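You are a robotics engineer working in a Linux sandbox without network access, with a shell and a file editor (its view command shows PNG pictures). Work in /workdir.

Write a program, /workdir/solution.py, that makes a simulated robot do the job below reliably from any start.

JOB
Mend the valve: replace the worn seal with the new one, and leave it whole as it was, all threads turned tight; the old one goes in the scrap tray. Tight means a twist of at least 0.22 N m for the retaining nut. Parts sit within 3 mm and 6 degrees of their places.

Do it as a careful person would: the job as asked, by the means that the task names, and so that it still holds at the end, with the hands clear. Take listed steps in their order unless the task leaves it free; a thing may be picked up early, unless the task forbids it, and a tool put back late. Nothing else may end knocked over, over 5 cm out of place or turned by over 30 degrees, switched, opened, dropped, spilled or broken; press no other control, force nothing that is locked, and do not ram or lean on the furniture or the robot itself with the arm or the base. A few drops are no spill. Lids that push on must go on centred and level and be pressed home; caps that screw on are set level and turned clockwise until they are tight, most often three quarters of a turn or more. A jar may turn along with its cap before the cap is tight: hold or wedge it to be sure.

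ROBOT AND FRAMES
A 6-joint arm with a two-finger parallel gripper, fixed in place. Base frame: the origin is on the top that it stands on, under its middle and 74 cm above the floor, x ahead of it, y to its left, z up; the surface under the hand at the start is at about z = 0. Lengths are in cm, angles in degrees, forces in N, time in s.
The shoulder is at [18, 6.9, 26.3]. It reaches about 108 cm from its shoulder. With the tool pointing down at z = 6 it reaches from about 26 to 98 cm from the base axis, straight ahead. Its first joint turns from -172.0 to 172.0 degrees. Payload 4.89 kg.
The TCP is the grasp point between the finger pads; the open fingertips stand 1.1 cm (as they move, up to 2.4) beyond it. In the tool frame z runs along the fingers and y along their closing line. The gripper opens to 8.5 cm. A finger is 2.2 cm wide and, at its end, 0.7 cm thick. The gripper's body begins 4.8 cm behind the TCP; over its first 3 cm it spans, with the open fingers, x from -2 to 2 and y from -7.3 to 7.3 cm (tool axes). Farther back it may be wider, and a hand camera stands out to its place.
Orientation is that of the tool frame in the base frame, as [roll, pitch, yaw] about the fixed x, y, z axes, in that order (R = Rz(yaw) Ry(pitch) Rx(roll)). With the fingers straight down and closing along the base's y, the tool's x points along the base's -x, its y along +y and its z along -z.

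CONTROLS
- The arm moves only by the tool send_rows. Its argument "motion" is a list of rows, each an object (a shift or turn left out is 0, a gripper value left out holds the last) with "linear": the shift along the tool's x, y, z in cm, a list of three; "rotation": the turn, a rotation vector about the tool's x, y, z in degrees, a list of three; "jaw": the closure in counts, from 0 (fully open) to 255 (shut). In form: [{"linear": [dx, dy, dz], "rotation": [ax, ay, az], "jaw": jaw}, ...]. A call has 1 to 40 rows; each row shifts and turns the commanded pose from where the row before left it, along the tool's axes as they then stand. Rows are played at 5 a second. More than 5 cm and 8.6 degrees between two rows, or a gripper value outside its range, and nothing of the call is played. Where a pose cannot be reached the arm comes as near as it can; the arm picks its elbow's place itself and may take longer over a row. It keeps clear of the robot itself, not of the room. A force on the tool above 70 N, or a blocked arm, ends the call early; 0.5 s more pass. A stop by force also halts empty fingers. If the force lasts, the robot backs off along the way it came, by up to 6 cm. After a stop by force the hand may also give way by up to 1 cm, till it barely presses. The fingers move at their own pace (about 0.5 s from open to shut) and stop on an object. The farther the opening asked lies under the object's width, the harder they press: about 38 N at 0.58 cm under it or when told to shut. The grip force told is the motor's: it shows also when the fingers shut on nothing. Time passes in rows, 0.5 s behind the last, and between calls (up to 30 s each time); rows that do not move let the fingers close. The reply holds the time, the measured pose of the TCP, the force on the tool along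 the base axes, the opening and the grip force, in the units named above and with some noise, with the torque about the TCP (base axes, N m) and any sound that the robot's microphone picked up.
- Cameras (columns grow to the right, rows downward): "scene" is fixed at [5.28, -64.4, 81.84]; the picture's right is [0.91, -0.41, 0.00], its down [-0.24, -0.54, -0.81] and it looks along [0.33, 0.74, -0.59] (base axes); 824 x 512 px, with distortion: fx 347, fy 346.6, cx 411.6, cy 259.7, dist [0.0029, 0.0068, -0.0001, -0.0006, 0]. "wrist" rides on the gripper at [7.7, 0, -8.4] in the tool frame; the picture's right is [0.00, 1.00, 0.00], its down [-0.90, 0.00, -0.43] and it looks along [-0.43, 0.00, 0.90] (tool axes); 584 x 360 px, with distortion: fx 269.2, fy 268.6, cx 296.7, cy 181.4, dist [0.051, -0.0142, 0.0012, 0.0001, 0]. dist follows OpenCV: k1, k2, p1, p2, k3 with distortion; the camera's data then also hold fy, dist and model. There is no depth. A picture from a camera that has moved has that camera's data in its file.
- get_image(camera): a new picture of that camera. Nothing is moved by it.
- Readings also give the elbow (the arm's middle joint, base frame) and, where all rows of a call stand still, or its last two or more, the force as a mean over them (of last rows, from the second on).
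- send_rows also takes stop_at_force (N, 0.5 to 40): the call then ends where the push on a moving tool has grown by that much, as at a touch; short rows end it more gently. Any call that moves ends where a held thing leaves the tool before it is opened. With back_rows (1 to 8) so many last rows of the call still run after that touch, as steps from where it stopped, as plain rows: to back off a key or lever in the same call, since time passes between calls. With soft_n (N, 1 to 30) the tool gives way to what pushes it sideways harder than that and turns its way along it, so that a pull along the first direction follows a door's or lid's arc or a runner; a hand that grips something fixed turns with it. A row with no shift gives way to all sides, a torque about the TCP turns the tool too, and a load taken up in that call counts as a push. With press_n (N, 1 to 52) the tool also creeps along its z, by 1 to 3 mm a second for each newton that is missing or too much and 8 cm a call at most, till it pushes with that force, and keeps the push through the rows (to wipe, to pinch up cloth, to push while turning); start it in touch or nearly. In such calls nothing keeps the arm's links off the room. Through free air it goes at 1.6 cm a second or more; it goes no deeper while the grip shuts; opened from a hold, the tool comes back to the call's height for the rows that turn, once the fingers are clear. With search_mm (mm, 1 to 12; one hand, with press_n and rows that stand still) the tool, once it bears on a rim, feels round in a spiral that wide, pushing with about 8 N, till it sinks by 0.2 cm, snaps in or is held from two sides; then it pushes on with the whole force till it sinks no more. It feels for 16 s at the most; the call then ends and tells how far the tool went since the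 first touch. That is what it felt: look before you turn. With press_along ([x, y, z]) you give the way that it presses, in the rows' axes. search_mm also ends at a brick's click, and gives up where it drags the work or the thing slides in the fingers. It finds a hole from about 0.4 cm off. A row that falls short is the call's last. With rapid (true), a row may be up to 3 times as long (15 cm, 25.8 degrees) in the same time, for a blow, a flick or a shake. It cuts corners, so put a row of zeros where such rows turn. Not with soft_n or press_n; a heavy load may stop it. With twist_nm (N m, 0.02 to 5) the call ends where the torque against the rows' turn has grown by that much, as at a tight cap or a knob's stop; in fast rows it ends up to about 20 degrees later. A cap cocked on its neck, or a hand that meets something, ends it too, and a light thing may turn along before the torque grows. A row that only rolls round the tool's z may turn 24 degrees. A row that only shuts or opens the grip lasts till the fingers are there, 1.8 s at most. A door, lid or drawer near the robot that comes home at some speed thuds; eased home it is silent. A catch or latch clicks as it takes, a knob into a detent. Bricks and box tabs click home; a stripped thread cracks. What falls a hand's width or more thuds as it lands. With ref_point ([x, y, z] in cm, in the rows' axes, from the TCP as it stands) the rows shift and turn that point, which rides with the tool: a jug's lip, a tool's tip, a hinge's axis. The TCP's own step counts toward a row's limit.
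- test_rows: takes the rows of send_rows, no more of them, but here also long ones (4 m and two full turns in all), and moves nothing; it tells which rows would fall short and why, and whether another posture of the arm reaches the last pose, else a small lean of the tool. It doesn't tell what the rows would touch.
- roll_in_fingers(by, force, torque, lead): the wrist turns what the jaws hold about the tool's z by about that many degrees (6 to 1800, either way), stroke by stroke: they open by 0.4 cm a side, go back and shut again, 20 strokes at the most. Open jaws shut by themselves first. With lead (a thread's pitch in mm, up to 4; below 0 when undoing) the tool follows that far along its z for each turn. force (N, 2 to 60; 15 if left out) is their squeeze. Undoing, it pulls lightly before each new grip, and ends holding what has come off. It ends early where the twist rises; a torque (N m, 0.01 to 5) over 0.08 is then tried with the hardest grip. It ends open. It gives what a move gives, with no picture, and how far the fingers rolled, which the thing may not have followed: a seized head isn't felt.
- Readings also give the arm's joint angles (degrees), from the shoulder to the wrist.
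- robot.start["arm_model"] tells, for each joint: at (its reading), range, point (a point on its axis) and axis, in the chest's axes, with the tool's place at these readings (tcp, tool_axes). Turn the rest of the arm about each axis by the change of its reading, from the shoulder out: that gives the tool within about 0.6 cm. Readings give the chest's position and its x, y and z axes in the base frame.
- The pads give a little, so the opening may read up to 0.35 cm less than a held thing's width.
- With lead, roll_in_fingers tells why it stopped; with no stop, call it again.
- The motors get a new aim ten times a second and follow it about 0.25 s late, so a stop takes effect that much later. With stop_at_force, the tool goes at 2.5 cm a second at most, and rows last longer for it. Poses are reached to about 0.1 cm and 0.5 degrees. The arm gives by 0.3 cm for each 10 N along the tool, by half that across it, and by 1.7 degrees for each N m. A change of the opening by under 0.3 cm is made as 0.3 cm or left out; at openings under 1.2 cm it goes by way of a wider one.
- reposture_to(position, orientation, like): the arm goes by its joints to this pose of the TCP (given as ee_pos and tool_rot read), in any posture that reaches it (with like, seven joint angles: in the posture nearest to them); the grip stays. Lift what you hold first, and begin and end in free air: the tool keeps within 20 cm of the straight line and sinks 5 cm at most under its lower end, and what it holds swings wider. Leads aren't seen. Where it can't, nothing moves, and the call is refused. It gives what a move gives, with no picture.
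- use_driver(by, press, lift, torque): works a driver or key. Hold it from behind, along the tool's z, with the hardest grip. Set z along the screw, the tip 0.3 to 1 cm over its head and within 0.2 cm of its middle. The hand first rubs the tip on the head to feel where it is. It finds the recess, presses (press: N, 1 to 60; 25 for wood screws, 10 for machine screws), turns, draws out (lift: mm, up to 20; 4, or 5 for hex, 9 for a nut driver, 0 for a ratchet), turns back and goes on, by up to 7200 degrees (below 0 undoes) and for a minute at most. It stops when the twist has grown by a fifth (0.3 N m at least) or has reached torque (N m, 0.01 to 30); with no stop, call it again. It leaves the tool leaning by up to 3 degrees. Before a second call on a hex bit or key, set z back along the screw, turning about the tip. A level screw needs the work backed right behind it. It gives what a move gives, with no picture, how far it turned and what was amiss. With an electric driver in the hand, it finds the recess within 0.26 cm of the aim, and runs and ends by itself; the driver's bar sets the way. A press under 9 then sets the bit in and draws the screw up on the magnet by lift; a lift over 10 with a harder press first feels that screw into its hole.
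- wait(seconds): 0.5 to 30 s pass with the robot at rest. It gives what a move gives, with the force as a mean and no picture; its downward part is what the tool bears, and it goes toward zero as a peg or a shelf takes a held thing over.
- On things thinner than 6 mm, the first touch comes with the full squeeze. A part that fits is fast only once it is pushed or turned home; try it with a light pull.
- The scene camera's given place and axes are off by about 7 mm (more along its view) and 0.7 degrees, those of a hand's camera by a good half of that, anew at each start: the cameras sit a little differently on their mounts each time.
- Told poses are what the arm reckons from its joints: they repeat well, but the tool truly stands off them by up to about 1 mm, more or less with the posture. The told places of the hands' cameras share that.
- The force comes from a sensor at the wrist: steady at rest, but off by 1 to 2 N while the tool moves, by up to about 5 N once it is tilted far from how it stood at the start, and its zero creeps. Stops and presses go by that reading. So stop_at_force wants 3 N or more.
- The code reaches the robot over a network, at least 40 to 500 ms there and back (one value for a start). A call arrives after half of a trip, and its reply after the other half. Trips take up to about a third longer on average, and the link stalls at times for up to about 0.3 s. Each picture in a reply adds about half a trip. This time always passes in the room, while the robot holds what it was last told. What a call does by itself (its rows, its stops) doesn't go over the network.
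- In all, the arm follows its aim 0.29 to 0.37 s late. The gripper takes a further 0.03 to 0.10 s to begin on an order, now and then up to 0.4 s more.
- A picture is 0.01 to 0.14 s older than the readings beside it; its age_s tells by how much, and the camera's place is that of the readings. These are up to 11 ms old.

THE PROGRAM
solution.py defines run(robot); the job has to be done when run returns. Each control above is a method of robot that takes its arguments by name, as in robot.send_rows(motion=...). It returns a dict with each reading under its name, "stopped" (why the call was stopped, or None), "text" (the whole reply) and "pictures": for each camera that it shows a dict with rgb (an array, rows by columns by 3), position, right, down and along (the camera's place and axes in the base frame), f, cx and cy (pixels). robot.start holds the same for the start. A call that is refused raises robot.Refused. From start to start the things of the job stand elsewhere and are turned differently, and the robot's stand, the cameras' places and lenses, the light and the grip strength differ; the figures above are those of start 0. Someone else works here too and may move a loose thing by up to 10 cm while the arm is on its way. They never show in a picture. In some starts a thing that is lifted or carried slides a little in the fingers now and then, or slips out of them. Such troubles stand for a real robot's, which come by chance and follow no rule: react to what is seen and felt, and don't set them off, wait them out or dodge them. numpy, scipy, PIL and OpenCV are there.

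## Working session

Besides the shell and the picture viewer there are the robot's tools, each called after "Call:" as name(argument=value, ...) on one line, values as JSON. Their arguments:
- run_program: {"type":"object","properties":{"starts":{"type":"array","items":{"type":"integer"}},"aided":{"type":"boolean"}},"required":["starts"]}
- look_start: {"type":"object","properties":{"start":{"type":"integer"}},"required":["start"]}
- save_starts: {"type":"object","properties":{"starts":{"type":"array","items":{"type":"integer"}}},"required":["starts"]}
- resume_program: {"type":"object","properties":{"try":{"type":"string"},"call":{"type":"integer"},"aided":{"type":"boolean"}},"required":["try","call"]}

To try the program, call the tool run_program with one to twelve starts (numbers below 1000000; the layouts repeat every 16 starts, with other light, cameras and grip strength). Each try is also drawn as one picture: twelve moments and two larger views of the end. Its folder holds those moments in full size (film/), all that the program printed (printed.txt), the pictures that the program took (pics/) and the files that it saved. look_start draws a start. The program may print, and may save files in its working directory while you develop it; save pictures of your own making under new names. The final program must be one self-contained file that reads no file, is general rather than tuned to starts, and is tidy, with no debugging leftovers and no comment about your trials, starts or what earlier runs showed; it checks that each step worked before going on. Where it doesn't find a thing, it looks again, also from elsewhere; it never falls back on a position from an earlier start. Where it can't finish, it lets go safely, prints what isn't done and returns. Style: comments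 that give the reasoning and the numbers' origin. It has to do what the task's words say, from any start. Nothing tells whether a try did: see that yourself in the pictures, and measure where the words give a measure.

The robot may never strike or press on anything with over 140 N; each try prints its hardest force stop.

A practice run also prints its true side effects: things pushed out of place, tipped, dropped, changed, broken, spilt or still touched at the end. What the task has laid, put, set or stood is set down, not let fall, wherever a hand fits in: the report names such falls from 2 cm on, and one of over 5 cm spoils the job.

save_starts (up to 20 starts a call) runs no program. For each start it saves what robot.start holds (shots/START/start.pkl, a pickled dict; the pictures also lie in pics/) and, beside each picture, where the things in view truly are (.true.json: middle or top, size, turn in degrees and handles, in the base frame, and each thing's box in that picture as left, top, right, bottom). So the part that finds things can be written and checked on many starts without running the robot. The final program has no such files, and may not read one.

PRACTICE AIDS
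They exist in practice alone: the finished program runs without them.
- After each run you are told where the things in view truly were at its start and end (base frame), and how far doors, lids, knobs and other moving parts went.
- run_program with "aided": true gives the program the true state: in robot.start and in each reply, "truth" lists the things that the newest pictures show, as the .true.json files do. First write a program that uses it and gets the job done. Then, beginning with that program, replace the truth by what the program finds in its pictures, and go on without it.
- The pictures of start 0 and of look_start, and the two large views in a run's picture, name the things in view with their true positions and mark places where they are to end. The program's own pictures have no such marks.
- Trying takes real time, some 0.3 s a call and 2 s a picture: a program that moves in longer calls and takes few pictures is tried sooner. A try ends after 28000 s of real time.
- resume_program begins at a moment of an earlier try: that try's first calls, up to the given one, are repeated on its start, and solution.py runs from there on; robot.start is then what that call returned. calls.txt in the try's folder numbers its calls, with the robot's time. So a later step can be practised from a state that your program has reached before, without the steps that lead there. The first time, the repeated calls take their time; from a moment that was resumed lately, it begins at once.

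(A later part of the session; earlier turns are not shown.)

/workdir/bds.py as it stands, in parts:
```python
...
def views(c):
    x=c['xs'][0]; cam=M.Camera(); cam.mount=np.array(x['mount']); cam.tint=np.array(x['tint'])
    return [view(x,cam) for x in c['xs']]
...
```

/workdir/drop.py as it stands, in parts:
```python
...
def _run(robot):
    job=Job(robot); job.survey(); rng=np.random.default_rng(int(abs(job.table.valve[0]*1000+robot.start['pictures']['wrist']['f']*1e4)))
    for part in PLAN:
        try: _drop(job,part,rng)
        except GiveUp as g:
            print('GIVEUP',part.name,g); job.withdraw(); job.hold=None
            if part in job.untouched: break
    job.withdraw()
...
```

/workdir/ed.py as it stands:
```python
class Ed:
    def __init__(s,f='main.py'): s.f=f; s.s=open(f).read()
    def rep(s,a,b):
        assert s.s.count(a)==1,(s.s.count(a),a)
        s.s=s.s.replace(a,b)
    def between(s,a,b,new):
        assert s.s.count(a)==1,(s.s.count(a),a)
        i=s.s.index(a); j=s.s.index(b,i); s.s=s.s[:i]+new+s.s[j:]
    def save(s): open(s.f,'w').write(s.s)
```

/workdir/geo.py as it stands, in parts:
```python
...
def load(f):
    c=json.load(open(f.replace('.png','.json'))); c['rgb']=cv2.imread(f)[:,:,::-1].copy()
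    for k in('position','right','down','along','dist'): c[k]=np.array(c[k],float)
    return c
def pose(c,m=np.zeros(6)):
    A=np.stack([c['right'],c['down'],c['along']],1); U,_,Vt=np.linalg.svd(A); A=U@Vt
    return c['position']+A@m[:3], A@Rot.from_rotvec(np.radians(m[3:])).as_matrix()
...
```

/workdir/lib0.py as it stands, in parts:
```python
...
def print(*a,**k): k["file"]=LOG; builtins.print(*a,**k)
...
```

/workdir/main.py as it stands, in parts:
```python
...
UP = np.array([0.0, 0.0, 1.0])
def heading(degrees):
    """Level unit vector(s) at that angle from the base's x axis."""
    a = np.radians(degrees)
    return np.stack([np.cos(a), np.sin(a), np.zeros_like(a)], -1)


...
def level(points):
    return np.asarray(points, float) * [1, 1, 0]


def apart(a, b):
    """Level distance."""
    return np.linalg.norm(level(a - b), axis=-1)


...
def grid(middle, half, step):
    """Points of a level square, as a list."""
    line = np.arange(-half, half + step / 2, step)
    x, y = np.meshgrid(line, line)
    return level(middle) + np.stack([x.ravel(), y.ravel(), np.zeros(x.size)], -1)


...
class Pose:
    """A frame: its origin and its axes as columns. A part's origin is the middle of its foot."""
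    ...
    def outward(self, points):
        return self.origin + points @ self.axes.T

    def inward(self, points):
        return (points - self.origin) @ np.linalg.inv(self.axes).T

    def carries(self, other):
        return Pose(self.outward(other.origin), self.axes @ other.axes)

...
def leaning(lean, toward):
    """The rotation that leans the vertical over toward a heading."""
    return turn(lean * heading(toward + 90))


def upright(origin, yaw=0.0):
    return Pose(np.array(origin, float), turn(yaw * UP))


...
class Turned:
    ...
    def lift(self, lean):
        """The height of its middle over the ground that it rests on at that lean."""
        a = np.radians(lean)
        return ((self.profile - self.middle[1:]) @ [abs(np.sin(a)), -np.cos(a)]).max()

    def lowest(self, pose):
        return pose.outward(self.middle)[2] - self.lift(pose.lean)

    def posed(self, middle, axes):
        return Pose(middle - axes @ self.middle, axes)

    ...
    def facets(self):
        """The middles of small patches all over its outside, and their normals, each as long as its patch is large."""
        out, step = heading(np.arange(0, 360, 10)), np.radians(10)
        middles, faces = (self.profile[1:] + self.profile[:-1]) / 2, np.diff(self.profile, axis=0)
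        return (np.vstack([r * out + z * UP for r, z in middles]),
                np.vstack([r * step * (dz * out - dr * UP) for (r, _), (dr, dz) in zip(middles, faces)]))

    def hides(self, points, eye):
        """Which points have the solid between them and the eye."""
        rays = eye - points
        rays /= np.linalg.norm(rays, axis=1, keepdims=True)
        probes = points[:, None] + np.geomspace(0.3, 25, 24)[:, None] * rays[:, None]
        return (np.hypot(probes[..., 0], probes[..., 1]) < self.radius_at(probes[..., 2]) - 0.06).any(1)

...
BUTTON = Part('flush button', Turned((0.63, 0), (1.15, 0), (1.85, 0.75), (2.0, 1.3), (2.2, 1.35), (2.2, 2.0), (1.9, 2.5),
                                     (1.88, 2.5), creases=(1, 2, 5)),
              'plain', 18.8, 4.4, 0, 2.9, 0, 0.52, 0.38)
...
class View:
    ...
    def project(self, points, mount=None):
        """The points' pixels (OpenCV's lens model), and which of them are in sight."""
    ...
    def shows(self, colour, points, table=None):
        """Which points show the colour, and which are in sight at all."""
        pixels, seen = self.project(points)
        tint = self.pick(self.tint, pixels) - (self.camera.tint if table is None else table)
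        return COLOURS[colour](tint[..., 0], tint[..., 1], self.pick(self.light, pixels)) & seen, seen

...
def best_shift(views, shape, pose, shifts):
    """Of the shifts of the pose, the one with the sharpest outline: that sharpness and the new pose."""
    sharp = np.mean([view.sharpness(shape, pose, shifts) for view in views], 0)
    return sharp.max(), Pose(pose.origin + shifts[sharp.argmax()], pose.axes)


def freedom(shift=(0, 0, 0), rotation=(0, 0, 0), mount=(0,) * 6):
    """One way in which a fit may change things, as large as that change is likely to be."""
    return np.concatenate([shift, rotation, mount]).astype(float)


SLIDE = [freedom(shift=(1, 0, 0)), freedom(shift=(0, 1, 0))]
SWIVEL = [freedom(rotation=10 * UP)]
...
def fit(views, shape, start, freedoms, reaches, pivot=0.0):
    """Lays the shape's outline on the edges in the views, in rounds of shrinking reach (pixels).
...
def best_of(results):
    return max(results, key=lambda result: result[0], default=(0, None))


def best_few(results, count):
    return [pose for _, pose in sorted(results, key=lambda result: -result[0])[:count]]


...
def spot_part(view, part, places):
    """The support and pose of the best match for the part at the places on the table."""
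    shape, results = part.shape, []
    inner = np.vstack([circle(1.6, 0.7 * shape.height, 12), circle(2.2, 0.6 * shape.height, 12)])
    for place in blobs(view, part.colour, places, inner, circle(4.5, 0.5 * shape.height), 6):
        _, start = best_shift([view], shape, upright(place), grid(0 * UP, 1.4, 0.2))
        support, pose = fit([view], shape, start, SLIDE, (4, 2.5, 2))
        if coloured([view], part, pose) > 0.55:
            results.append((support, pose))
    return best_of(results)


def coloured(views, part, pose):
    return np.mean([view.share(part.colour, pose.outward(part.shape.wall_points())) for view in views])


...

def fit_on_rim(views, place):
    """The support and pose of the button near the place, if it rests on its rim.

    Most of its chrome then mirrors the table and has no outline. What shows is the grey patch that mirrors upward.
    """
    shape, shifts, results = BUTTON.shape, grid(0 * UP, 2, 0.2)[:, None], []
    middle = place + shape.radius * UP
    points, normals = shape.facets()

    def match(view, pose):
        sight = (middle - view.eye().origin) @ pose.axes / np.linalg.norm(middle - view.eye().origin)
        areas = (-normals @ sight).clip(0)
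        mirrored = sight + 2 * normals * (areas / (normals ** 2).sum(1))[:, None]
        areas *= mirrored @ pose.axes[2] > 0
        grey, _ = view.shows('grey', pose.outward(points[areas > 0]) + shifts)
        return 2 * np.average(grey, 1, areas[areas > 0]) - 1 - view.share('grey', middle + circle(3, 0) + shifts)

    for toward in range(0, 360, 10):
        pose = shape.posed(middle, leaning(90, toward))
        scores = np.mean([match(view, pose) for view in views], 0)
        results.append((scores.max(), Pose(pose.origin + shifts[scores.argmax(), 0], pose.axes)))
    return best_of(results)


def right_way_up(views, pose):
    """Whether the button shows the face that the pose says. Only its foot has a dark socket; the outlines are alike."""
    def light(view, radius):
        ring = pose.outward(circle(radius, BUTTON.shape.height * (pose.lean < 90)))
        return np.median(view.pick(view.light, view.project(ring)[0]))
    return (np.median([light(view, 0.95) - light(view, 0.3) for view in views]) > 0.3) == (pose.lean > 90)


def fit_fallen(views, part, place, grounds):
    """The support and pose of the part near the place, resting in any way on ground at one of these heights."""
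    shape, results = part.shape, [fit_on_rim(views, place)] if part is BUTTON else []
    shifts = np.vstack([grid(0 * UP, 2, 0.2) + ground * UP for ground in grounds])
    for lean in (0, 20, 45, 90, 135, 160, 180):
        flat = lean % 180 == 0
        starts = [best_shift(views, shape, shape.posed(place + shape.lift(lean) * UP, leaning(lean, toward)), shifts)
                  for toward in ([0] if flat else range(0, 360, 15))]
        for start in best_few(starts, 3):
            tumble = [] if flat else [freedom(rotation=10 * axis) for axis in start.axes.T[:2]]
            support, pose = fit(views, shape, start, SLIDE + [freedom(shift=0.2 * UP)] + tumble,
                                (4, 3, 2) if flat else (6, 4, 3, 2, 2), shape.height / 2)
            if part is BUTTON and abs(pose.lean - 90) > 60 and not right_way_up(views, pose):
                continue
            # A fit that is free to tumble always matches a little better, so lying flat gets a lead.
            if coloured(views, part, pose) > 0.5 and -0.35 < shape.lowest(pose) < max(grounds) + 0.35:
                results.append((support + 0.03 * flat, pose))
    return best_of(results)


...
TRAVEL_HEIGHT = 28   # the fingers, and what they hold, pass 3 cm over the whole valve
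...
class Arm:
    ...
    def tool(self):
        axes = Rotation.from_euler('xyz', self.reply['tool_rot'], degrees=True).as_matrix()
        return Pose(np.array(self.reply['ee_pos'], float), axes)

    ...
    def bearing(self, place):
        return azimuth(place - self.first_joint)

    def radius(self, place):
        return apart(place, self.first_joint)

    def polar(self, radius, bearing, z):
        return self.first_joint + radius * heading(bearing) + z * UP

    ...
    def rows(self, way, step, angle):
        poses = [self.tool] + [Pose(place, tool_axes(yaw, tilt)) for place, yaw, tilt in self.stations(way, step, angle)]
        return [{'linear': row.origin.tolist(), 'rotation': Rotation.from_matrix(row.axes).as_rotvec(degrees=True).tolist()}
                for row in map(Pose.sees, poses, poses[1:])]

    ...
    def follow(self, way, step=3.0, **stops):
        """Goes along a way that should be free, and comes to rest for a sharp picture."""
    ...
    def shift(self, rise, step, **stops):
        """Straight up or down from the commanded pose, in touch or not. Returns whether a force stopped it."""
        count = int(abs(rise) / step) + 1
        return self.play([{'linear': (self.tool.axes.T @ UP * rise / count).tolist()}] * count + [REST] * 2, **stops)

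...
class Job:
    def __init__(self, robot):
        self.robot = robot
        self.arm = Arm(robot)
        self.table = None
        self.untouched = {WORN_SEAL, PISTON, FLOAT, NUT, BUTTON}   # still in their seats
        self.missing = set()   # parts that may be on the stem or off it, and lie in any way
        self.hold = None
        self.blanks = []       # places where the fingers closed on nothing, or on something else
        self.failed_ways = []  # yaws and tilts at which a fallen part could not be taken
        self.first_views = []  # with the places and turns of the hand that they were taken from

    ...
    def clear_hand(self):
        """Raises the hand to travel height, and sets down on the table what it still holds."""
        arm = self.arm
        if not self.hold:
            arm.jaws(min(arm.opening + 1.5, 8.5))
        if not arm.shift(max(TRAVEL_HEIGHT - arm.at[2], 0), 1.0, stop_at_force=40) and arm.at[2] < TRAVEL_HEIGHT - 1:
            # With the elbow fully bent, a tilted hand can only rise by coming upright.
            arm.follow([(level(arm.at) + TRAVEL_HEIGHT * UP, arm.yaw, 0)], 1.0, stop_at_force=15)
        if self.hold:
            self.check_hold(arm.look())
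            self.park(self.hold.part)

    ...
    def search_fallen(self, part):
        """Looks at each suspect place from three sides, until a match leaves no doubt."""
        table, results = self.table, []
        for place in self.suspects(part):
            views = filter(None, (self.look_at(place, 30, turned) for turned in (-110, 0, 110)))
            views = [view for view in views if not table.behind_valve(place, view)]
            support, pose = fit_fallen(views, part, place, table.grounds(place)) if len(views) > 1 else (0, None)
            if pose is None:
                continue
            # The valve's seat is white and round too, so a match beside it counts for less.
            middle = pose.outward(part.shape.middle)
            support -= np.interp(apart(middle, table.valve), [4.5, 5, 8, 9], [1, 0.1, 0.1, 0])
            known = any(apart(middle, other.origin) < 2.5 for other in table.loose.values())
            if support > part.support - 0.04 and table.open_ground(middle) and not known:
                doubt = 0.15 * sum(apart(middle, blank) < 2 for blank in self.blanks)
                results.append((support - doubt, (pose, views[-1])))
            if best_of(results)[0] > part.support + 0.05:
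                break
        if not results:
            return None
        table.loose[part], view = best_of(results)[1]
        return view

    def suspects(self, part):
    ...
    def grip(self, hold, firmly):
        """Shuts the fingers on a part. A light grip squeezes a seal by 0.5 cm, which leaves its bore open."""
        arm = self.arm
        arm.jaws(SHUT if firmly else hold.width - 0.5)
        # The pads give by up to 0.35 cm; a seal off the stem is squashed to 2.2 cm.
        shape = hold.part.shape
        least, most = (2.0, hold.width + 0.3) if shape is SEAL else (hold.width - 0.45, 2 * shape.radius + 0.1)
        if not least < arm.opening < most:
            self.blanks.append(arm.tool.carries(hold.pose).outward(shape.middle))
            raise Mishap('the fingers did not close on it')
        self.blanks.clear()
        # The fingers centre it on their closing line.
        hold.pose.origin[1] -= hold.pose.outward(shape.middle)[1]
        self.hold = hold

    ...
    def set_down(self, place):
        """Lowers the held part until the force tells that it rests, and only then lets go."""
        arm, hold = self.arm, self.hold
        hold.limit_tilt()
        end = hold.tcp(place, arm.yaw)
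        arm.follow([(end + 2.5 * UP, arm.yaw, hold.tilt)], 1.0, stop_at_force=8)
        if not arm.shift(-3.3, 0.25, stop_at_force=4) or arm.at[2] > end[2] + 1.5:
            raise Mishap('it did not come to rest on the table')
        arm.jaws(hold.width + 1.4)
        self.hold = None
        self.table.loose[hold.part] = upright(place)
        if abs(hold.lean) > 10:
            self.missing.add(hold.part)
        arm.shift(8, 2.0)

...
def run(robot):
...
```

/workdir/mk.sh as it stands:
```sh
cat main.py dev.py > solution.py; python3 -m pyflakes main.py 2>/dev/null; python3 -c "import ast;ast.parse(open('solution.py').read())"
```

```bash
cd /workdir && cat > t42.py <<'E'
from bds import *
C=pickle.load(open('bds.pkl','rb')); rows=[]; seen=set()
for c in sorted([c for c in C if c['t']],key=lambda c:c['t']['tilt']):
    k=(c['d'],c['t']['tilt'])
    if k in seen: continue
    seen.add(k); r=[]
    for x,v in zip(c['xs'],views(c)):
        p,_=v.project(np.array(c['t']['centre'])); im=cv2.imread(x['file'])
        r.append(cv2.resize(cv2.getRectSubPix(im,(50,50),tuple(map(float,p))),(130,130),interpolation=cv2.INTER_CUBIC))
    r=np.hstack(r); cv2.putText(r,'%s %d'%(k[0][-3:],k[1]),(2,12),0,0.45,(0,0,255),1); rows.append(np.pad(r,((0,4),(0,8),(0,0))))
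while len(rows)%4: rows.append(0*rows[0])
cv2.imwrite('tmp.png',np.vstack([np.hstack(rows[i:i+4]) for i in range(0,len(rows),4)]))
E
python3 t42.py
```

```text
(no output)
```

View /workdir/tmp.png

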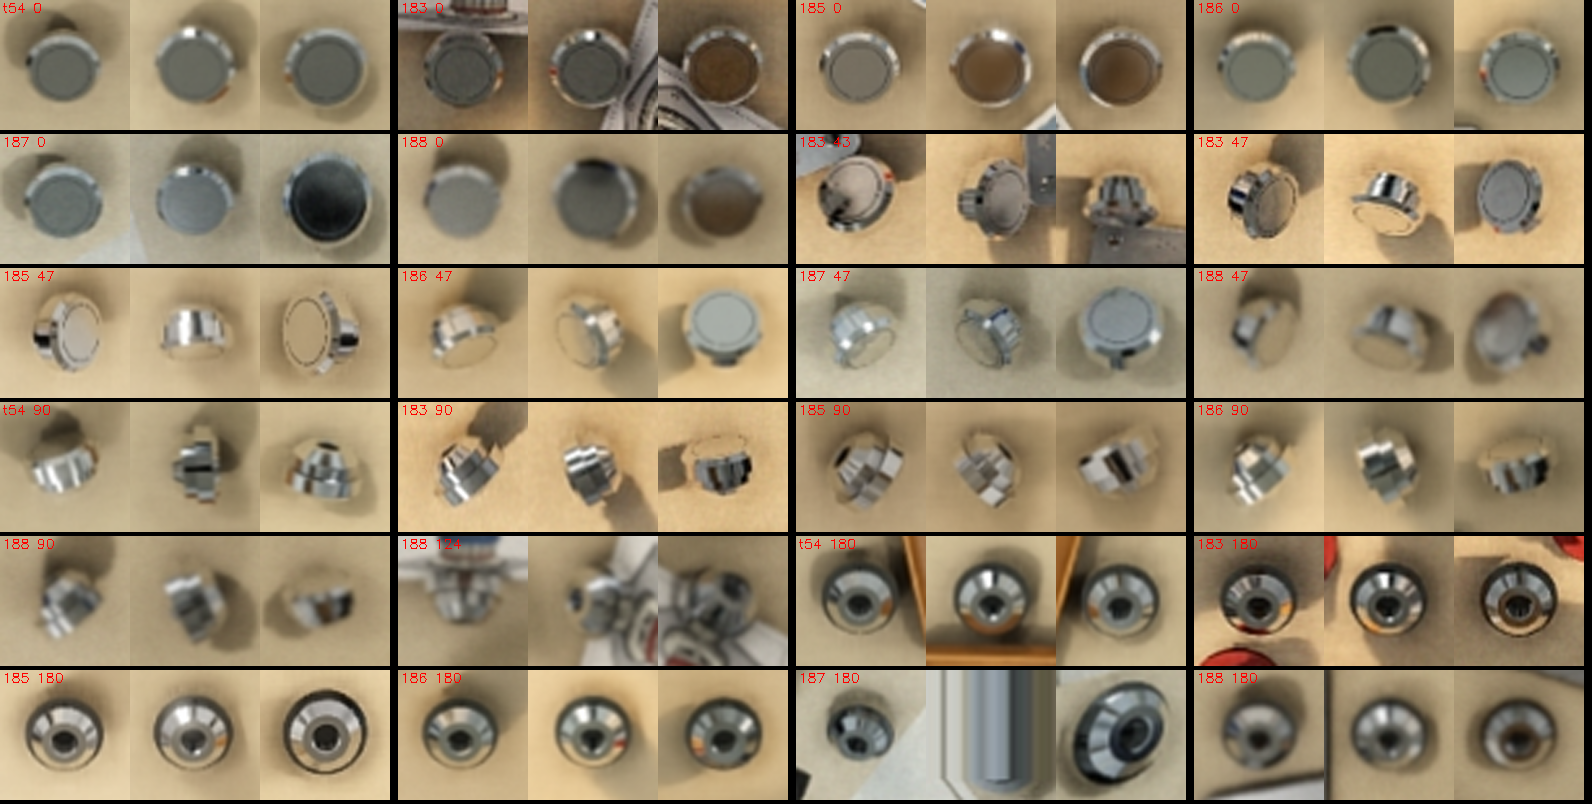

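```bash
cd /workdir && grep -n -m2 -B7 "fell short" runs/040_start187/log.txt | cut -c1-230; grep -B6 "hand met" runs/040_start185/log.txt | grep "locate\|righting\|stopped" | cut -c1-200
```

```text
834-791 test would fall short: row 10 (row 10: the arm would meet the robot's body; short by 1.6 cm and 0.0 degrees; anothe
835-792 test would fall short: row 15 (row 15: the arm would meet the robot's body; short by 1.8 cm and 0.0 degrees; anothe
836-793 test would fall short: row 1, 2, 3, 4, 5, 6, 7 (row 1: the arm would meet the robot's body; short by 10.8 cm and 0.
837-794 test would fall short: row 1, 2, 3, 4 (row 1: the arm would meet the robot's body; short by 10.8 cm and 0.0 degrees
838-## yaw -115 crowd 0.0
839-796 carry/go 1287.7 [15.71, -24.17, 5.97] F [4.9, -1.3, -1.5] Tz -0.05 w 4.37 ([-1.3, 0.1, -1.6], 180) ['out of reach, approached as far as the arm can: row 1 (row 1'] 
840-797 carry/go 1288.7 [15.69, -24.13, 6.07] F [4.8, -1.3, -1.3] Tz -0.04 w 4.37 ([-1.3, 0.0, -1.6], 180) ['out of reach, approached as far as the arm can: row 1 (row 1'] 
841:PRINT flush button: the arm fell short; trying again
842-798 clear_hand/shift 1289.6 [15.7, -24.13, 6.07] F [5.0, -1.1, -1.4] Tz -0.02 w 4.37 ([-1.3, 0.0, -1.6], 180) ['out of reach, approached as far as the arm can: row 1 (row 1'] 
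843-799 persist/clear_hand 1290.5 [15.7, -24.13, 6.07] F [4.8, -1.1, -1.5] Tz -0.04 w 4.37 ([-1.3, 0.0, -1.6], 180) ['out of reach, approached as far as the arm can: row 1 (row 1'] 
844-800 persist/clear_hand 1291.5 [15.7, -24.13, 6.07] F [4.7, -1.2, -1.5] Tz -0.04 w 4.37 ([-1.3, 0.0, -1.6], 180) ['out of reach, approached as far as the arm can: row 1 (row 1'] 
845:PRINT flush button: the arm fell short; trying again
## locate flush button [29.02, 33.21, 2.49] ([-0.08, 0.01, -0.06], 'lean', 180.0, 180)
## righting [29.23, 32.44, 2.52] turned 51 tilt 45 -> -65 goal -70 cost 0.0
926 stand_up/take_fallen 1676.0 [29.46, 32.23, 2.67] F [-0.6, -0.4, -1.5] Tz -0.02 w 5.81   stopped in row 37: the force on the tool changed b
## locate flush button [59.09, 32.38, 1.95] ([24.93, 15.18, 0.39], 'lean', 84.0, 47)
## righting [59.43, 33.58, 3.22] turned 42 tilt 0 -> 14 goal 70 cost 30.7
1051 stand_up/take_fallen 1900.1 [59.43, 33.51, 8.56] F [-0.8, 0.6, -1.0] Tz 0.05 w 5.85   stopped in row 31: the force on the tool changed b
## locate flush button [59.13, 32.39, 2.09] ([24.97, 15.19, 0.5], 'lean', 85.0, 47)
## righting [59.48, 33.64, 3.37] turned -138 tilt 0 -> -55 goal -30 cost 37.5
1083 stand_up/take_fallen 1962.7 [59.45, 33.73, 10.54] F [-1.1, 0.0, -1.0] Tz 0.04 w 5.85   stopped in row 28: the force on the tool changed b
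## locate flush button [59.24, 32.48, 2.2] ([25.05, 15.29, 0.59], 'lean', 86.0, 47)
## righting [59.55, 33.69, 3.42] turned 43 tilt 0 -> 16 goal 70 cost 31.0
1115 stand_up/take_fallen 2024.1 [59.55, 33.7, 8.51] F [-1.1, 0.1, -1.3] Tz 0.05 w 5.85   stopped in row 32: the force on the tool changed b
## locate flush button [59.23, 32.53, 2.0] ([25.03, 15.34, 0.45], 'lean', 83.0, 47)
## righting [59.55, 33.79, 3.33] turned -136 tilt 0 -> -53 goal -30 cost 36.8
1147 stand_up/take_fallen 2087.1 [59.58, 33.8, 10.32] F [-1.0, 1.1, -1.4] Tz 0.05 w 5.85   stopped in row 28: the force on the tool changed b
## locate flush button [59.25, 32.7, 2.07] ([25.08, 15.5, 0.48], 'lean', 85.0, 47)
## righting [59.79, 34.64, 3.24] turned 42 tilt -30 -> 40 goal 15 cost 48.0
1179 stand_up/take_fallen 2142.3 [61.19, 39.57, 21.31] F [-0.4, 0.1, -0.2] Tz 0.1 w 5.85   stopped in row 2: the force on the tool changed by
## locate flush button [60.21, 32.61, 2.06] ([-32.28, 0.84, 0.07], 'lean', 85.0, 90)
## righting [60.02, 33.84, 3.31] turned 67 tilt 0 -> 15 goal 70 cost 30.9
1376 stand_up/take_fallen 2430.4 [60.06, 33.82, 8.8] F [-0.8, 1.0, -1.4] Tz 0.06 w 5.85   stopped in row 31: the force on the tool changed b
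## locate flush button [59.23, 32.92, 1.98] ([-32.75, 1.12, 0.03], 'lean', 83.0, 90)
## righting [59.56, 34.18, 3.31] turned -137 tilt 0 -> -53 goal -30 cost 39.2
1408 stand_up/take_fallen 2492.8 [59.64, 34.21, 10.56] F [-0.9, 0.7, -1.0] Tz 0.06 w 5.85   stopped in row 27: the force on the tool changed b
## locate flush button [59.37, 32.96, 1.95] ([-32.65, 1.17, 0.0], 'lean', 83.0, 90)
## righting [59.65, 34.17, 3.24] turned 44 tilt 0 -> 13 goal 70 cost 32.7
1470 stand_up/take_fallen 2605.3 [59.74, 34.11, 8.27] F [-0.6, 1.8, -1.2] Tz 0.06 w 5.81   stopped in row 32: the force on the tool changed b
```

```bash
cd /workdir && cat > t43.py <<'E'
from bds import *
from main import *
from multiprocessing import Pool
import time
shape=BUTTON.shape
POINTS,NORMALS=shape.facets()
DISC=grid(0*UP,3,0.4); DISC=DISC[apart(DISC,0*UP)<3]
def obs(view,pts,mode):
    if mode==0: return view.shows('grey',pts)[0]
    m,s=view.shows('table',pts); return ~m&s
def sheen(views,pose,shifts,mode):
    out=[]
    middle=pose.outward(shape.middle)
    for view in views:
        eye=view.eye(); ray=(middle-eye.origin)/np.linalg.norm(middle-eye.origin)
        sight=ray@pose.axes
        areas=(-NORMALS@sight).clip(0)*~shape.hides(POINTS,pose.inward(eye.origin))
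        mirrored=sight+2*NORMALS*(areas/(NORMALS**2).sum(1))[:,None]
        areas*=mirrored@pose.axes[2]>0
        both=obs(view,pose.outward(POINTS[areas>0])+shifts[:,None],mode)@areas[areas>0]
        seen=obs(view,middle+DISC+shifts[:,None],mode).sum(1)*0.16*abs(ray[2])
        out.append(2*both/(areas.sum()+np.maximum(seen,both)))
    return np.mean(out,0)
def cands(c):
    V=views(c); place=c['place']; out=[]; grounds=[0]+([0.7] if apart(place,np.array(c['xs'][0]['valve']))<12 else [])
    shifts=np.vstack([grid(0*UP,2,0.2)+g*UP for g in grounds]); Z=np.zeros((1,3))
    def add(kind,s,pose): out.append(dict(kind=kind,edge=s,pose=pose,d0=sheen(V,pose,Z,0)[0],d1=sheen(V,pose,Z,1)[0],col=coloured(V,BUTTON,pose),low=shape.lowest(pose),rw=abs(pose.lean-90)<=60 or right_way_up(V,pose),gr=max(grounds)))
    for lean in (0,20,45,90,135,160,180):
        flat=lean%180==0
        starts=[best_shift(V,shape,shape.posed(place+shape.lift(lean)*UP,leaning(lean,t)),shifts) for t in ([0] if flat else range(0,360,15))]
        for start in best_few(starts,3):
            tumble=[] if flat else [freedom(rotation=10*a) for a in start.axes.T[:2]]
            add('flat' if flat else 'free',*fit(V,shape,start,SLIDE+[freedom(shift=0.2*UP)]+tumble,(4,3,2) if flat else (6,4,3,2,2),shape.height/2))
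    for mode in (0,1):
      for lean in (47,90):
        R=[]
        for t in range(0,360,10):
            p=shape.posed(place+shape.lift(lean)*UP,leaning(lean,t)); s=sheen(V,p,shifts,mode); R.append((s.max(),Pose(p.origin+shifts[s.argmax()],p.axes)))
        for p in best_few(R,1):
            add('m%d'%mode,*fit(V,shape,p,[0.01*s for s in SLIDE],(2,)))
            add('r%d'%mode,*fit(V,shape,p,[0.3*s for s in SLIDE]+SWIVEL,(3,2,2),shape.height/2))
    return out
if __name__=='__main__':
    C=pickle.load(open('bds.pkl','rb')); cnt=collections.Counter(); S=[]
    for c in C:
        k=(c['d'],c['t']['tilt'] if c['t'] else -1); k2=k+(tuple((c['place']/2).round()),tuple(c['t']['centre']) if c['t'] else 0)
        if cnt[k2] or cnt[k]>=(7 if c['t'] else 22): continue
        cnt[k]+=1; cnt[k2]+=1; S.append(c)
    print(len(S)); t=time.time()
    for c,r in zip(S,Pool(2).map(cands,S,1)): c['r']=r
    pickle.dump(S,open('bds2.pkl','wb')); print(time.time()-t)
E
python3 - <<'E'
import main as M,numpy as np
p,n=M.BUTTON.shape.facets(); print(len(p), np.linalg.norm(n,axis=1).reshape(-1,36).sum(1).round(1))
E
```

```text
252 [2.9 9.7 6.9 2.7 9.  7.5 0.2]
```

```bash
cd /workdir && sed -i 's/^POINTS,NORMALS=shape.facets()/POINTS,NORMALS=Turned(*shape.profile,(1.2,2.5),(0,2.5)).facets()/' t43.py && timeout 570 python3 t43.py
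```

```text
200
```

```bash
cd /workdir && (OMP_NUM_THREADS=1 OPENBLAS_NUM_THREADS=1 python3 - <<'E'
from t43 import *
import cProfile
C=pickle.load(open('bds.pkl','rb'))
cProfile.run('cands(C[70])',sort='cumtime')
E
) | head -22
```

```text
         995173 function calls in 10.124 seconds

   Ordered by: cumulative time

   ncalls  tottime  percall  cumtime  percall filename:lineno(function)
        1    0.000    0.000   10.124   10.124 {built-in method builtins.exec}
        1    0.000    0.000   10.123   10.123 <string>:1(<module>)
        1    0.007    0.007   10.123   10.123 t43.py:24(cands)
     4650    1.526    0.000    5.327    0.001 main.py:333(project)
      194    0.444    0.002    4.859    0.025 t43.py:11(sheen)
      122    0.004    0.000    4.205    0.034 main.py:407(best_shift)
      366    0.398    0.001    4.193    0.011 main.py:373(sharpness)
     1239    0.198    0.000    4.118    0.003 main.py:351(shows)
     1164    0.004    0.000    4.111    0.004 t43.py:8(obs)
    22036    2.390    0.000    2.390    0.000 {method 'reduce' of 'numpy.ufunc' objects}
     8193    1.410    0.000    2.137    0.000 main.py:345(pick)
     9300    0.007    0.000    1.883    0.000 {method 'all' of 'numpy.ndarray' objects}
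     9300    0.004    0.000    1.876    0.000 _methods.py:66(_all)
       25    0.021    0.001    0.937    0.037 main.py:423(fit)
      657    0.017    0.000    0.853    0.001 main.py:365(outline)
     5901    0.696    0.000    0.841    0.000 main.py:105(inward)
      657    0.167    0.000    0.557    0.001 main.py:171(edges)Traceback (most recent call last):
  File "<stdin>", line 4, in <module>
    return _pyprofile._Utils(Profile).run(statement, filename, sort)
           ~~~~~~~~~~~~~~~~~~~~~~~~~~~~~~^^^^^^^^^^^^^^^^^^^^^^^^^^^
    self._show(prof, filename, sort)
    ~~~~~~~~~~^^^^^^^^^^^^^^^^^^^^^^
    prof.print_stats(sort)
    ~~~~~~~~~~~~~~~~^^^^^^
    pstats.Stats(self).strip_dirs().sort_stats(*sort).print_stats()
    ~~~~~~~~~~~~~~~~~~~~~~~~~~~~~~~~~~~~~~~~~~~~~~~~~~~~~~~~~~~~~^^
    self.print_line(func)
    ~~~~~~~~~~~~~~~^^^^^^
    print(func_std_string(func), file=self.stream)
    ~~~~~^^^^^^^^^^^^^^^^^^^^^^^^^^^^^^^^^^^^^^^^^
BrokenPipeError: [Errno 32] Broken pipe
```

```bash
cd /workdir && OMP_NUM_THREADS=1 OPENBLAS_NUM_THREADS=1 python3 t43.py
```

```text
200
Still running in the background as job /tmp/bash_jobs.1000/e50566b36d19 (pid 4246).
```

```bash
cd /workdir && cat > t44.py <<'E'
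from bds import *
from main import *
S=pickle.load(open('bds2.pkl','rb')); shape=BUTTON.shape
def err(c,r): return np.linalg.norm(r['pose'].outward(shape.middle)-c['t']['centre']),abs(r['pose'].lean-c['t']['tilt'])
def good(c,r):
    e,a=err(c,r); return e<0.55 and a<10
ok=lambda r:r['rw'] and -0.35<r['low']<r['gr']+0.35
if __name__=='__main__':
  seen=collections.Counter()
  for c in sorted([c for c in S if c['t']],key=lambda c:c['t']['tilt']):
    k=(c['d'],c['t']['tilt']); seen[k]+=1
    if seen[k]>(1 if k[1] in (0,180) else 2): continue
    f=lambda r:'%s %3d e%.2f d%.2f %.2f x%.1f'%(r['kind'].ljust(4),r['pose'].lean,r['edge'],r['d0'],r['d1'],err(c,r)[0]) if r else '-'
    R=[r for r in c['r'] if ok(r)]; sc=lambda r:r['edge']+r['d1']
    print(c['d'][-3:],c['t']['tilt'],'|',f(max([r for r in R if good(c,r)],key=sc,default=None)),'|',f(max([r for r in R if not good(c,r)],key=sc,default=None)))
E
python3 t44.py
```

```text
t54 0 | free   5 e0.78 d0.93 0.89 x0.2 | free  18 e0.69 d0.90 0.89 x0.4
183 0 | free   6 e0.74 d0.52 0.73 x0.1 | free  17 e0.70 d0.53 0.73 x0.3
185 0 | free   6 e0.79 d0.30 0.79 x0.2 | free  29 e0.64 d0.35 0.80 x0.2
186 0 | free   9 e0.72 d0.90 0.88 x0.3 | free  17 e0.66 d0.90 0.88 x0.2
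187 0 | free   5 e0.79 d0.92 0.87 x0.2 | free  27 e0.65 d0.92 0.88 x0.2
188 0 | flat   0 e0.67 d0.67 0.84 x0.0 | free  10 e0.64 d0.72 0.87 x0.2
183 43 | - | free  81 e0.26 d0.06 0.13 x2.6
183 43 | free  46 e0.61 d0.73 0.69 x0.1 | free  30 e0.56 d0.80 0.78 x0.3
183 47 | free  48 e0.62 d0.85 0.67 x0.1 | free  35 e0.57 d0.63 0.58 x0.2
185 47 | - | free  82 e0.26 d0.56 0.59 x1.4
185 47 | r0    46 e0.53 d0.84 0.83 x0.1 | free  31 e0.48 d0.74 0.76 x0.2
186 47 | free  48 e0.56 d0.92 0.67 x0.1 | flat   0 e0.44 d0.62 0.56 x0.7
187 47 | free  47 e0.58 d0.88 0.85 x0.1 | free  36 e0.54 d0.61 0.62 x0.3
188 47 | - | free  36 e0.19 d0.31 0.42 x2.5
188 47 | free  48 e0.49 d0.87 0.85 x0.1 | free  35 e0.46 d0.54 0.54 x0.3
t54 90 | free  83 e0.54 d0.64 0.63 x0.5 | flat   0 e0.37 d0.67 0.77 x1.2
t54 90 | r0    89 e0.46 d0.86 0.72 x0.1 | free  28 e0.40 d0.64 0.78 x1.1
183 90 | free  86 e0.55 d0.86 0.65 x0.1 | free 161 e0.40 d0.57 0.58 x0.7
183 90 | free  86 e0.54 d0.90 0.66 x0.1 | free 130 e0.45 d0.60 0.53 x0.5
185 90 | r0    90 e0.47 d0.80 0.77 x0.1 | free 125 e0.43 d0.59 0.63 x0.4
186 90 | r0    89 e0.40 d0.83 0.80 x0.2 | free  78 e0.40 d0.76 0.75 x0.2
186 90 | r0    90 e0.43 d0.87 0.64 x0.2 | free  79 e0.48 d0.88 0.60 x0.2
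188 90 | r0    90 e0.43 d0.81 0.80 x0.1 | free  79 e0.44 d0.66 0.67 x0.2
188 90 | r0    90 e0.44 d0.77 0.78 x0.1 | free  79 e0.42 d0.66 0.65 x0.3
188 124 | - | free 138 e0.46 d0.46 0.52 x1.3
t54 180 | flat 180 e0.74 d0.70 0.65 x0.2 | free  48 e0.65 d0.70 0.62 x0.3
183 180 | flat 180 e0.82 d0.63 0.68 x0.1 | free  27 e0.58 d0.63 0.74 x0.6
185 180 | flat 180 e0.80 d0.70 0.75 x0.1 | free  45 e0.68 d0.71 0.69 x0.2
186 180 | flat 180 e0.73 d0.67 0.68 x0.1 | free  43 e0.63 d0.66 0.64 x0.3
187 180 | flat 180 e0.66 d0.49 0.51 x0.2 | free  51 e0.56 d0.54 0.57 x0.9
188 180 | free 176 e0.63 d0.62 0.69 x0.1 | free  39 e0.64 d0.60 0.63 x0.1
```

```bash
cd /workdir && cat > t45.py <<'E'
from t44 import *
def ev(name,sc,show=False):
    pos=[];neg=[];bad=[]
    for c in S:
        R=[r for r in c['r'] if ok(r) and sc(r) is not None]
        r=max(R,key=sc,default=None)
        if r is None: continue
        s=sc(r)-np.interp(apart(r['pose'].outward(shape.middle),np.array(c['xs'][0]['valve'])),[4.5,5,8,9],[1,.1,.1,0])
        tag=(round(float(s),2),c['d'][-3:],c['t'] and c['t']['tilt'],r['kind'],round(r['pose'].lean))
        if not c['t'] or err(c,r)[0]>1.2: neg.append(tag)
        elif good(c,r): pos.append(tag)
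        else: bad.append(tag)
    print(name,len(pos),len(neg)); k=lambda t:t[0]; print('  low pos',sorted(pos,key=k)[:6]); print('  high neg',sorted(neg,key=k)[::-1][:6]); print('  bad',sorted(bad,key=k)[::-1])
for w in (0.3,0.5):
  for h in (0.05,1):
    ev('w%.1f h%.2f'%(w,h),lambda r:r['edge']+w*(r['d0']-0.6)-h*(r['kind']=='free') if r['kind'] in('flat','r0') or (r['kind']=='free' and r['col']>0.5) else None)
for w in (0.5,0.8):
    ev('pos-only w%.1f'%w,lambda r:r['edge']+w*max(r['d0']-0.65,0)*(r['kind']=='r0')+0.08*(r['kind']=='flat')-0.05*(r['kind']=='free') if r['kind']=='r0' or (r['kind'] in('flat','free') and r['col']>0.5) else None)
    ev('tilted only w%.1f'%w,lambda r:r['edge']+w*(r['d0']-0.65)*(r['kind']!='flat')+0.08*(r['kind']=='flat')-0.1*(r['kind']=='free') if r['kind']=='r0' or (r['kind'] in('flat','free') and r['col']>0.5) else None)
E
python3 t45.py
```

```text
w0.3 h0.05 75 121
  low pos [(0.47, '186', 90, 'r0', 90), (0.47, '186', 90, 'r0', 90), (0.49, '188', 90, 'r0', 90), (0.49, '188', 90, 'r0', 90), (0.5, 't54', 90, 'r0', 90), (0.5, '186', 90, 'free', 80)]
  high neg [(0.55, 't54', None, 'flat', 0), (0.54, 't54', None, 'flat', 0), (0.54, 't54', None, 'flat', 0), (0.5, '185', None, 'free', 34), (0.46, '185', None, 'free', 85), (0.46, '185', None, 'free', 85)]
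  bad [(0.58, '188', 180, 'free', 38), (0.52, '186', 90, 'free', 80), (0.38, '188', 124, 'free', 78), (0.27, 't54', 90, 'r0', 90)]
w0.3 h1.00 73 122
  low pos [(0.45, '186', 90, 'r0', 90), (0.47, '186', 90, 'r0', 90), (0.47, '186', 90, 'r0', 90), (0.49, '188', 90, 'r0', 90), (0.49, '188', 90, 'r0', 90), (0.5, 't54', 90, 'r0', 90)]
  high neg [(0.55, 't54', None, 'flat', 0), (0.54, 't54', None, 'flat', 0), (0.54, 't54', None, 'flat', 0), (0.47, '185', None, 'flat', 0), (0.4, '185', None, 'r0', 90), (0.39, '185', None, 'r0', 47)]
  bad [(0.59, '183', 43, 'flat', 0), (0.56, '188', 180, 'r0', 47), (0.47, '185', 47, 'flat', 0), (0.41, 't54', 0, 'flat', 0), (0.27, 't54', 90, 'r0', 90)]
w0.5 h0.05 72 122
  low pos [(0.52, '186', 90, 'r0', 90), (0.53, '186', 90, 'r0', 90), (0.53, '188', 90, 'r0', 90), (0.53, '188', 90, 'r0', 90), (0.54, '186', 90, 'free', 80), (0.55, 't54', 90, 'r0', 90)]
  high neg [(0.53, 't54', None, 'flat', 0), (0.51, 't54', None, 'flat', 0), (0.51, 't54', None, 'flat', 0), (0.49, '185', None, 'free', 34), (0.42, '185', None, 'free', 85), (0.41, '185', None, 'free', 85)]
  bad [(0.65, '188', 180, 'free', 33), (0.64, '188', 180, 'free', 42), (0.63, '183', 43, 'flat', 0), (0.59, '188', 180, 'r0', 47), (0.57, '186', 90, 'free', 80), (0.27, 't54', 90, 'r0', 90)]
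w0.5 h1.00 73 122
  low pos [(0.5, '186', 90, 'r0', 90), (0.52, '186', 90, 'r0', 90), (0.53, '186', 90, 'r0', 90), (0.53, '188', 90, 'r0', 90), (0.53, '188', 90, 'r0', 90), (0.55, 't54', 90, 'r0', 90)]
  high neg [(0.53, 't54', None, 'flat', 0), (0.51, 't54', None, 'flat', 0), (0.51, 't54', None, 'flat', 0), (0.46, '185', None, 'flat', 0), (0.38, '185', None, 'r0', 47), (0.36, '188', 124, 'flat', 180)]
  bad [(0.63, '183', 43, 'flat', 0), (0.59, '188', 180, 'r0', 47), (0.48, '185', 47, 'flat', 0), (0.44, 't54', 0, 'flat', 0), (0.27, 't54', 90, 'r0', 90)]
pos-only w0.5 75 122
  low pos [(0.5, '186', 90, 'r0', 90), (0.5, '186', 90, 'r0', 90), (0.5, '188', 90, 'r0', 90), (0.51, '188', 90, 'r0', 90), (0.52, 't54', 90, 'r0', 90), (0.53, 't54', 90, 'r0', 90)]
  high neg [(0.67, 't54', None, 'flat', 0), (0.66, 't54', None, 'flat', 0), (0.66, 't54', None, 'flat', 0), (0.56, '185', None, 'flat', 0), (0.54, '185', None, 'free', 85), (0.54, '185', None, 'free', 84)]
  bad [(0.61, '183', 43, 'flat', 0), (0.48, '186', 90, 'flat', 180), (0.27, 't54', 90, 'r0', 90)]
tilted only w0.5 75 122
  low pos [(0.5, '186', 90, 'r0', 90), (0.5, '186', 90, 'r0', 90), (0.5, '188', 90, 'r0', 90), (0.51, '188', 90, 'r0', 90), (0.52, 't54', 90, 'r0', 90), (0.52, '185', 47, 'free', 48)]
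  high neg [(0.67, 't54', None, 'flat', 0), (0.66, 't54', None, 'flat', 0), (0.66, 't54', None, 'flat', 0), (0.56, '185', None, 'flat', 0), (0.48, '188', 124, 'flat', 180), (0.47, '185', None, 'flat', 0)]
  bad [(0.61, '183', 43, 'flat', 0), (0.48, '186', 90, 'flat', 180), (0.24, 't54', 90, 'r0', 90)]
pos-only w0.8 76 122
  low pos [(0.54, '185', 47, 'free', 47), (0.54, '186', 90, 'r0', 90), (0.54, '188', 90, 'r0', 90), (0.55, '186', 90, 'r0', 90), (0.55, '188', 90, 'r0', 90), (0.58, 't54', 90, 'r0', 90)]
  high neg [(0.67, 't54', None, 'flat', 0), (0.66, 't54', None, 'flat', 0), (0.66, 't54', None, 'flat', 0), (0.56, '185', None, 'flat', 0), (0.54, '185', None, 'free', 85), (0.54, '185', None, 'free', 84)]
  bad [(0.61, '183', 43, 'flat', 0), (0.27, 't54', 90, 'r0', 90)]
tilted only w0.8 70 122
  low pos [(0.54, '186', 90, 'r0', 90), (0.54, '188', 90, 'r0', 90), (0.55, '185', 47, 'free', 48), (0.55, '186', 90, 'r0', 90), (0.55, '188', 90, 'r0', 90), (0.58, 't54', 90, 'r0', 90)]
  high neg [(0.67, 't54', None, 'flat', 0), (0.66, 't54', None, 'flat', 0), (0.66, 't54', None, 'flat', 0), (0.56, '185', None, 'flat', 0), (0.48, '188', 124, 'flat', 180), (0.47, '185', None, 'flat', 0)]
  bad [(0.83, '183', 0, 'free', 11), (0.83, '183', 0, 'free', 17), (0.83, '183', 0, 'free', 10), (0.82, '186', 0, 'free', 12), (0.81, '183', 0, 'free', 17), (0.8, '186', 0, 'free', 12), (0.61, '183', 43, 'flat', 0), (0.23, 't54', 90, 'r0', 90)]
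```

```bash
cd /workdir && cat > e16.py <<'E'
from ed import Ed
e=Ed()
e.rep('''        """The middles of small patches all over its outside, and their normals, each as long as its patch is large."""
        out, step = heading(np.arange(0, 360, 10)), np.radians(10)
        middles, faces = (self.profile[1:] + self.profile[:-1]) / 2, np.diff(self.profile, axis=0)
''','''        """The middles of small patches on its walls and top, and their normals, each as long as its patch is large."""
        out, step = heading(np.arange(0, 360, 10)), np.radians(10)
        corners = np.vstack([self.profile, self.profile[-1] * [[0.6, 1], [0, 1]]])
        middles, faces = (corners[1:] + corners[:-1]) / 2, np.diff(corners, axis=0)
''')
e.between("def fit_on_rim(views, place):","def right_way_up(",'''def sheen(view, pose, shifts):
    """For each shift of the button's pose, how well the grey in the view (0 to 1) is the chrome that mirrors upward."""
    shape, eye = BUTTON.shape, view.eye().origin
    points, normals = shape.facets()
    middle = pose.outward(shape.middle)
    sight = (middle - eye) / np.linalg.norm(middle - eye)
    normals = normals @ pose.axes.T
    areas = (-normals @ sight).clip(0) * ~shape.hides(points, pose.inward(eye))
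    areas *= sight[2] + 2 * normals[:, 2] * areas / (normals ** 2).sum(1) > 0
    both = view.shows('grey', pose.outward(points[areas > 0]) + shifts[:, None])[0] @ areas[areas > 0]
    around = grid(middle, 3, 0.4) + middle[2] * UP
    grey = view.shows('grey', around[apart(around, middle) < 3] + shifts[:, None])[0].sum(1) * 0.4 ** 2 * abs(sight[2])
    return 2 * both / (areas.sum() + np.maximum(grey, both))


def fit_tipped_button(views, place, shifts, lean):
    """The support and pose of the button near the place, if it rests at that lean.

    Much of its chrome then mirrors the table and has no outline, so the grey patch counts too. By chance that patch
    matches to about 0.65.
    """
    shape, results = BUTTON.shape, []
    for toward in range(0, 360, 10):
        pose = shape.posed(place + shape.lift(lean) * UP, leaning(lean, toward))
        matches = np.mean([sheen(view, pose, shifts) for view in views], 0)
        results.append((matches.max(), Pose(pose.origin + shifts[matches.argmax()], pose.axes)))
    match, start = best_of(results)
    support, pose = fit(views, shape, start, [0.3 * slide for slide in SLIDE] + SWIVEL, (3, 2, 2), shape.height / 2)
    return support + 0.7 * (match - 0.65), pose


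''')
e.rep('''    shape, results = part.shape, [fit_on_rim(views, place)] if part is BUTTON else []
    shifts = np.vstack([grid(0 * UP, 2, 0.2) + ground * UP for ground in grounds])
''','''    shape, results = part.shape, []
    shifts = np.vstack([grid(0 * UP, 2, 0.2) + ground * UP for ground in grounds])
    if part is BUTTON:
        # It can rest on its conical underside or on its rim.
        results += [fit_tipped_button(views, place, shifts, lean) for lean in (47, 90)]
''')
e.rep('''            # A fit that is free to tumble always matches a little better, so lying flat gets a lead.
''','''            # A fit that is free to tumble matches a little better by chance, most of all among chrome's reflections.
''')
e.rep("results.append((support + 0.03 * flat, pose))","results.append((support + (0.03 if flat else -0.08 * (part is BUTTON)), pose))")
e.rep("if not arm.shift(-3.3, 0.25, stop_at_force=4)","if not arm.shift(-4.5, 0.25, stop_at_force=4)")
e.rep('''            # With the elbow fully bent, a tilted hand can only rise by coming upright.
            arm.follow([(level(arm.at) + TRAVEL_HEIGHT * UP, arm.yaw, 0)], 1.0, stop_at_force=15)
''','''            # With the elbow fully bent, or close to the base, the hand can only rise by coming upright and outward.
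            ways = [[(arm.polar(arm.radius(arm.at) + out, arm.bearing(arm.at), TRAVEL_HEIGHT), arm.yaw, 0)]
                    for out in (0, 10, 20)]
            arm.follow(next(filter(arm.can_reach, ways), ways[0]), 1.0, stop_at_force=15)
''')
# a place counts against itself from the moment a fallen part is tried there
e.rep('''        self.blanks = []       # places where the fingers closed on nothing, or on something else
''','''        self.blanks = []       # places where a fallen part seemed to lie, and has not been gripped since
''')
e.rep('''            self.blanks.append(arm.tool.carries(hold.pose).outward(shape.middle))
''','')
e.rep('''        table.loose[part], view = best_of(results)[1]
''','''        table.loose[part], view = best_of(results)[1]
        self.blanks.append(table.loose[part].outward(part.shape.middle))
''')
e.save()
E
python3 e16.py && sh mk.sh && cat > t46.py <<'E'
from t44 import *
from multiprocessing import Pool
def f(c):
    place=c['place']; valve=np.array(c['xs'][0]['valve'])
    s,p=fit_fallen(views(c),BUTTON,place,[0]+([0.7] if apart(place,valve)<12 else []))
    return s-np.interp(apart(p.outward(shape.middle),valve),[4.5,5,8,9],[1,.1,.1,0]),p
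if __name__=='__main__':
    S=[c for c in S if c['t'] or max(r['edge']+0.7*max(r['d0']-0.65,0) for r in c['r'])>0.46]
    pos=[];neg=[];bad=[]
    for c,(s,p) in zip(S,Pool(2).map(f,S,1)):
        r={'pose':p}; tag=(round(float(s),2),c['d'][-3:],c['t'] and c['t']['tilt'],round(p.lean))
        (neg if not c['t'] or err(c,r)[0]>1.2 else pos if good(c,r) else bad).append(tag)
    print(len(pos),len(neg)); k=lambda t:t[0]; print('  low pos',sorted(pos,key=k)[:12]); print('  high neg',sorted(neg,key=k)[::-1][:12]); print('  bad',sorted(bad,key=k)[::-1])
E
OMP_NUM_THREADS=1 OPENBLAS_NUM_THREADS=1 python3 t46.py; grep -B4 "slipped out" runs/040_start186/log.txt | grep "left the tool" | cut -c1-150 | head -20
```

```text
76 21
  low pos [(0.52, '188', 90, 90), (0.53, '186', 90, 90), (0.53, '188', 90, 90), (0.56, '186', 90, 90), (0.56, '186', 90, 90), (0.57, '186', 90, 90), (0.59, 't54', 90, 90), (0.59, 't54', 90, 90), (0.59, '185', 47, 47), (0.61, 't54', 90, 90), (0.61, '185', 90, 90), (0.61, '188', 47, 47)]
  high neg [(0.62, 't54', None, 0), (0.61, 't54', None, 0), (0.61, 't54', None, 0), (0.51, '185', None, 0), (0.51, '185', None, 85), (0.51, '185', None, 84), (0.43, '188', 124, 180), (0.42, '186', 180, 118), (0.42, '185', None, 0), (0.41, '187', None, 92), (0.25, 't54', None, 0), (0.21, '188', 47, 57)]
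  bad [(0.6, '188', 180, 47), (0.25, 't54', 90, 90)]
299 park/set_down 592.6 [23.78, -32.68, 9.57] F [0.4, 0.1, 0.9] Tz 0.0 w 0.0 ([-18.1, 4.2, -7.6], 70)  stopped in row 3: the held thing left the tool;
563 take_fallen/go 892.0 [37.6, -50.89, 6.18] F [0.8, 0.3, -0.7] Tz -0.04 w 0.0 ([0.9, -0.4, -4.9], 0)  stopped in row 7: the held thing left the tool
606 hover/carry 976.0 [39.36, -49.94, 11.26] F [-0.1, 0.9, -0.4] Tz -0.01 w 0.0 ([-8.2, 9.0, -10.0], 180)  stopped in row 36: the held thing left the 
1236 park/set_down 2333.5 [27.57, -44.78, 9.77] F [-0.9, 0.2, 0.0] Tz 0.01 w 0.0 ([-8.4, 2.2, -8.5], 179)  stopped in row 3: the held thing left the t
1385 park/set_down 2603.4 [48.0, -56.58, 9.73] F [-0.5, 0.3, -0.4] Tz 0.0 w 0.0 ([3.3, 6.7, -8.3], 177)  stopped in row 4: the held thing left the too
```

```bash
cd /workdir && sed -i 's/            if part in job.untouched: break/            if part in job.untouched or PLAN.count(part)>1: break/' drop.py && cat main.py dev.py drop.py > solution.py && echo "PLAN=[BUTTON]*5" >> solution.py
```

```text
(no output)
```

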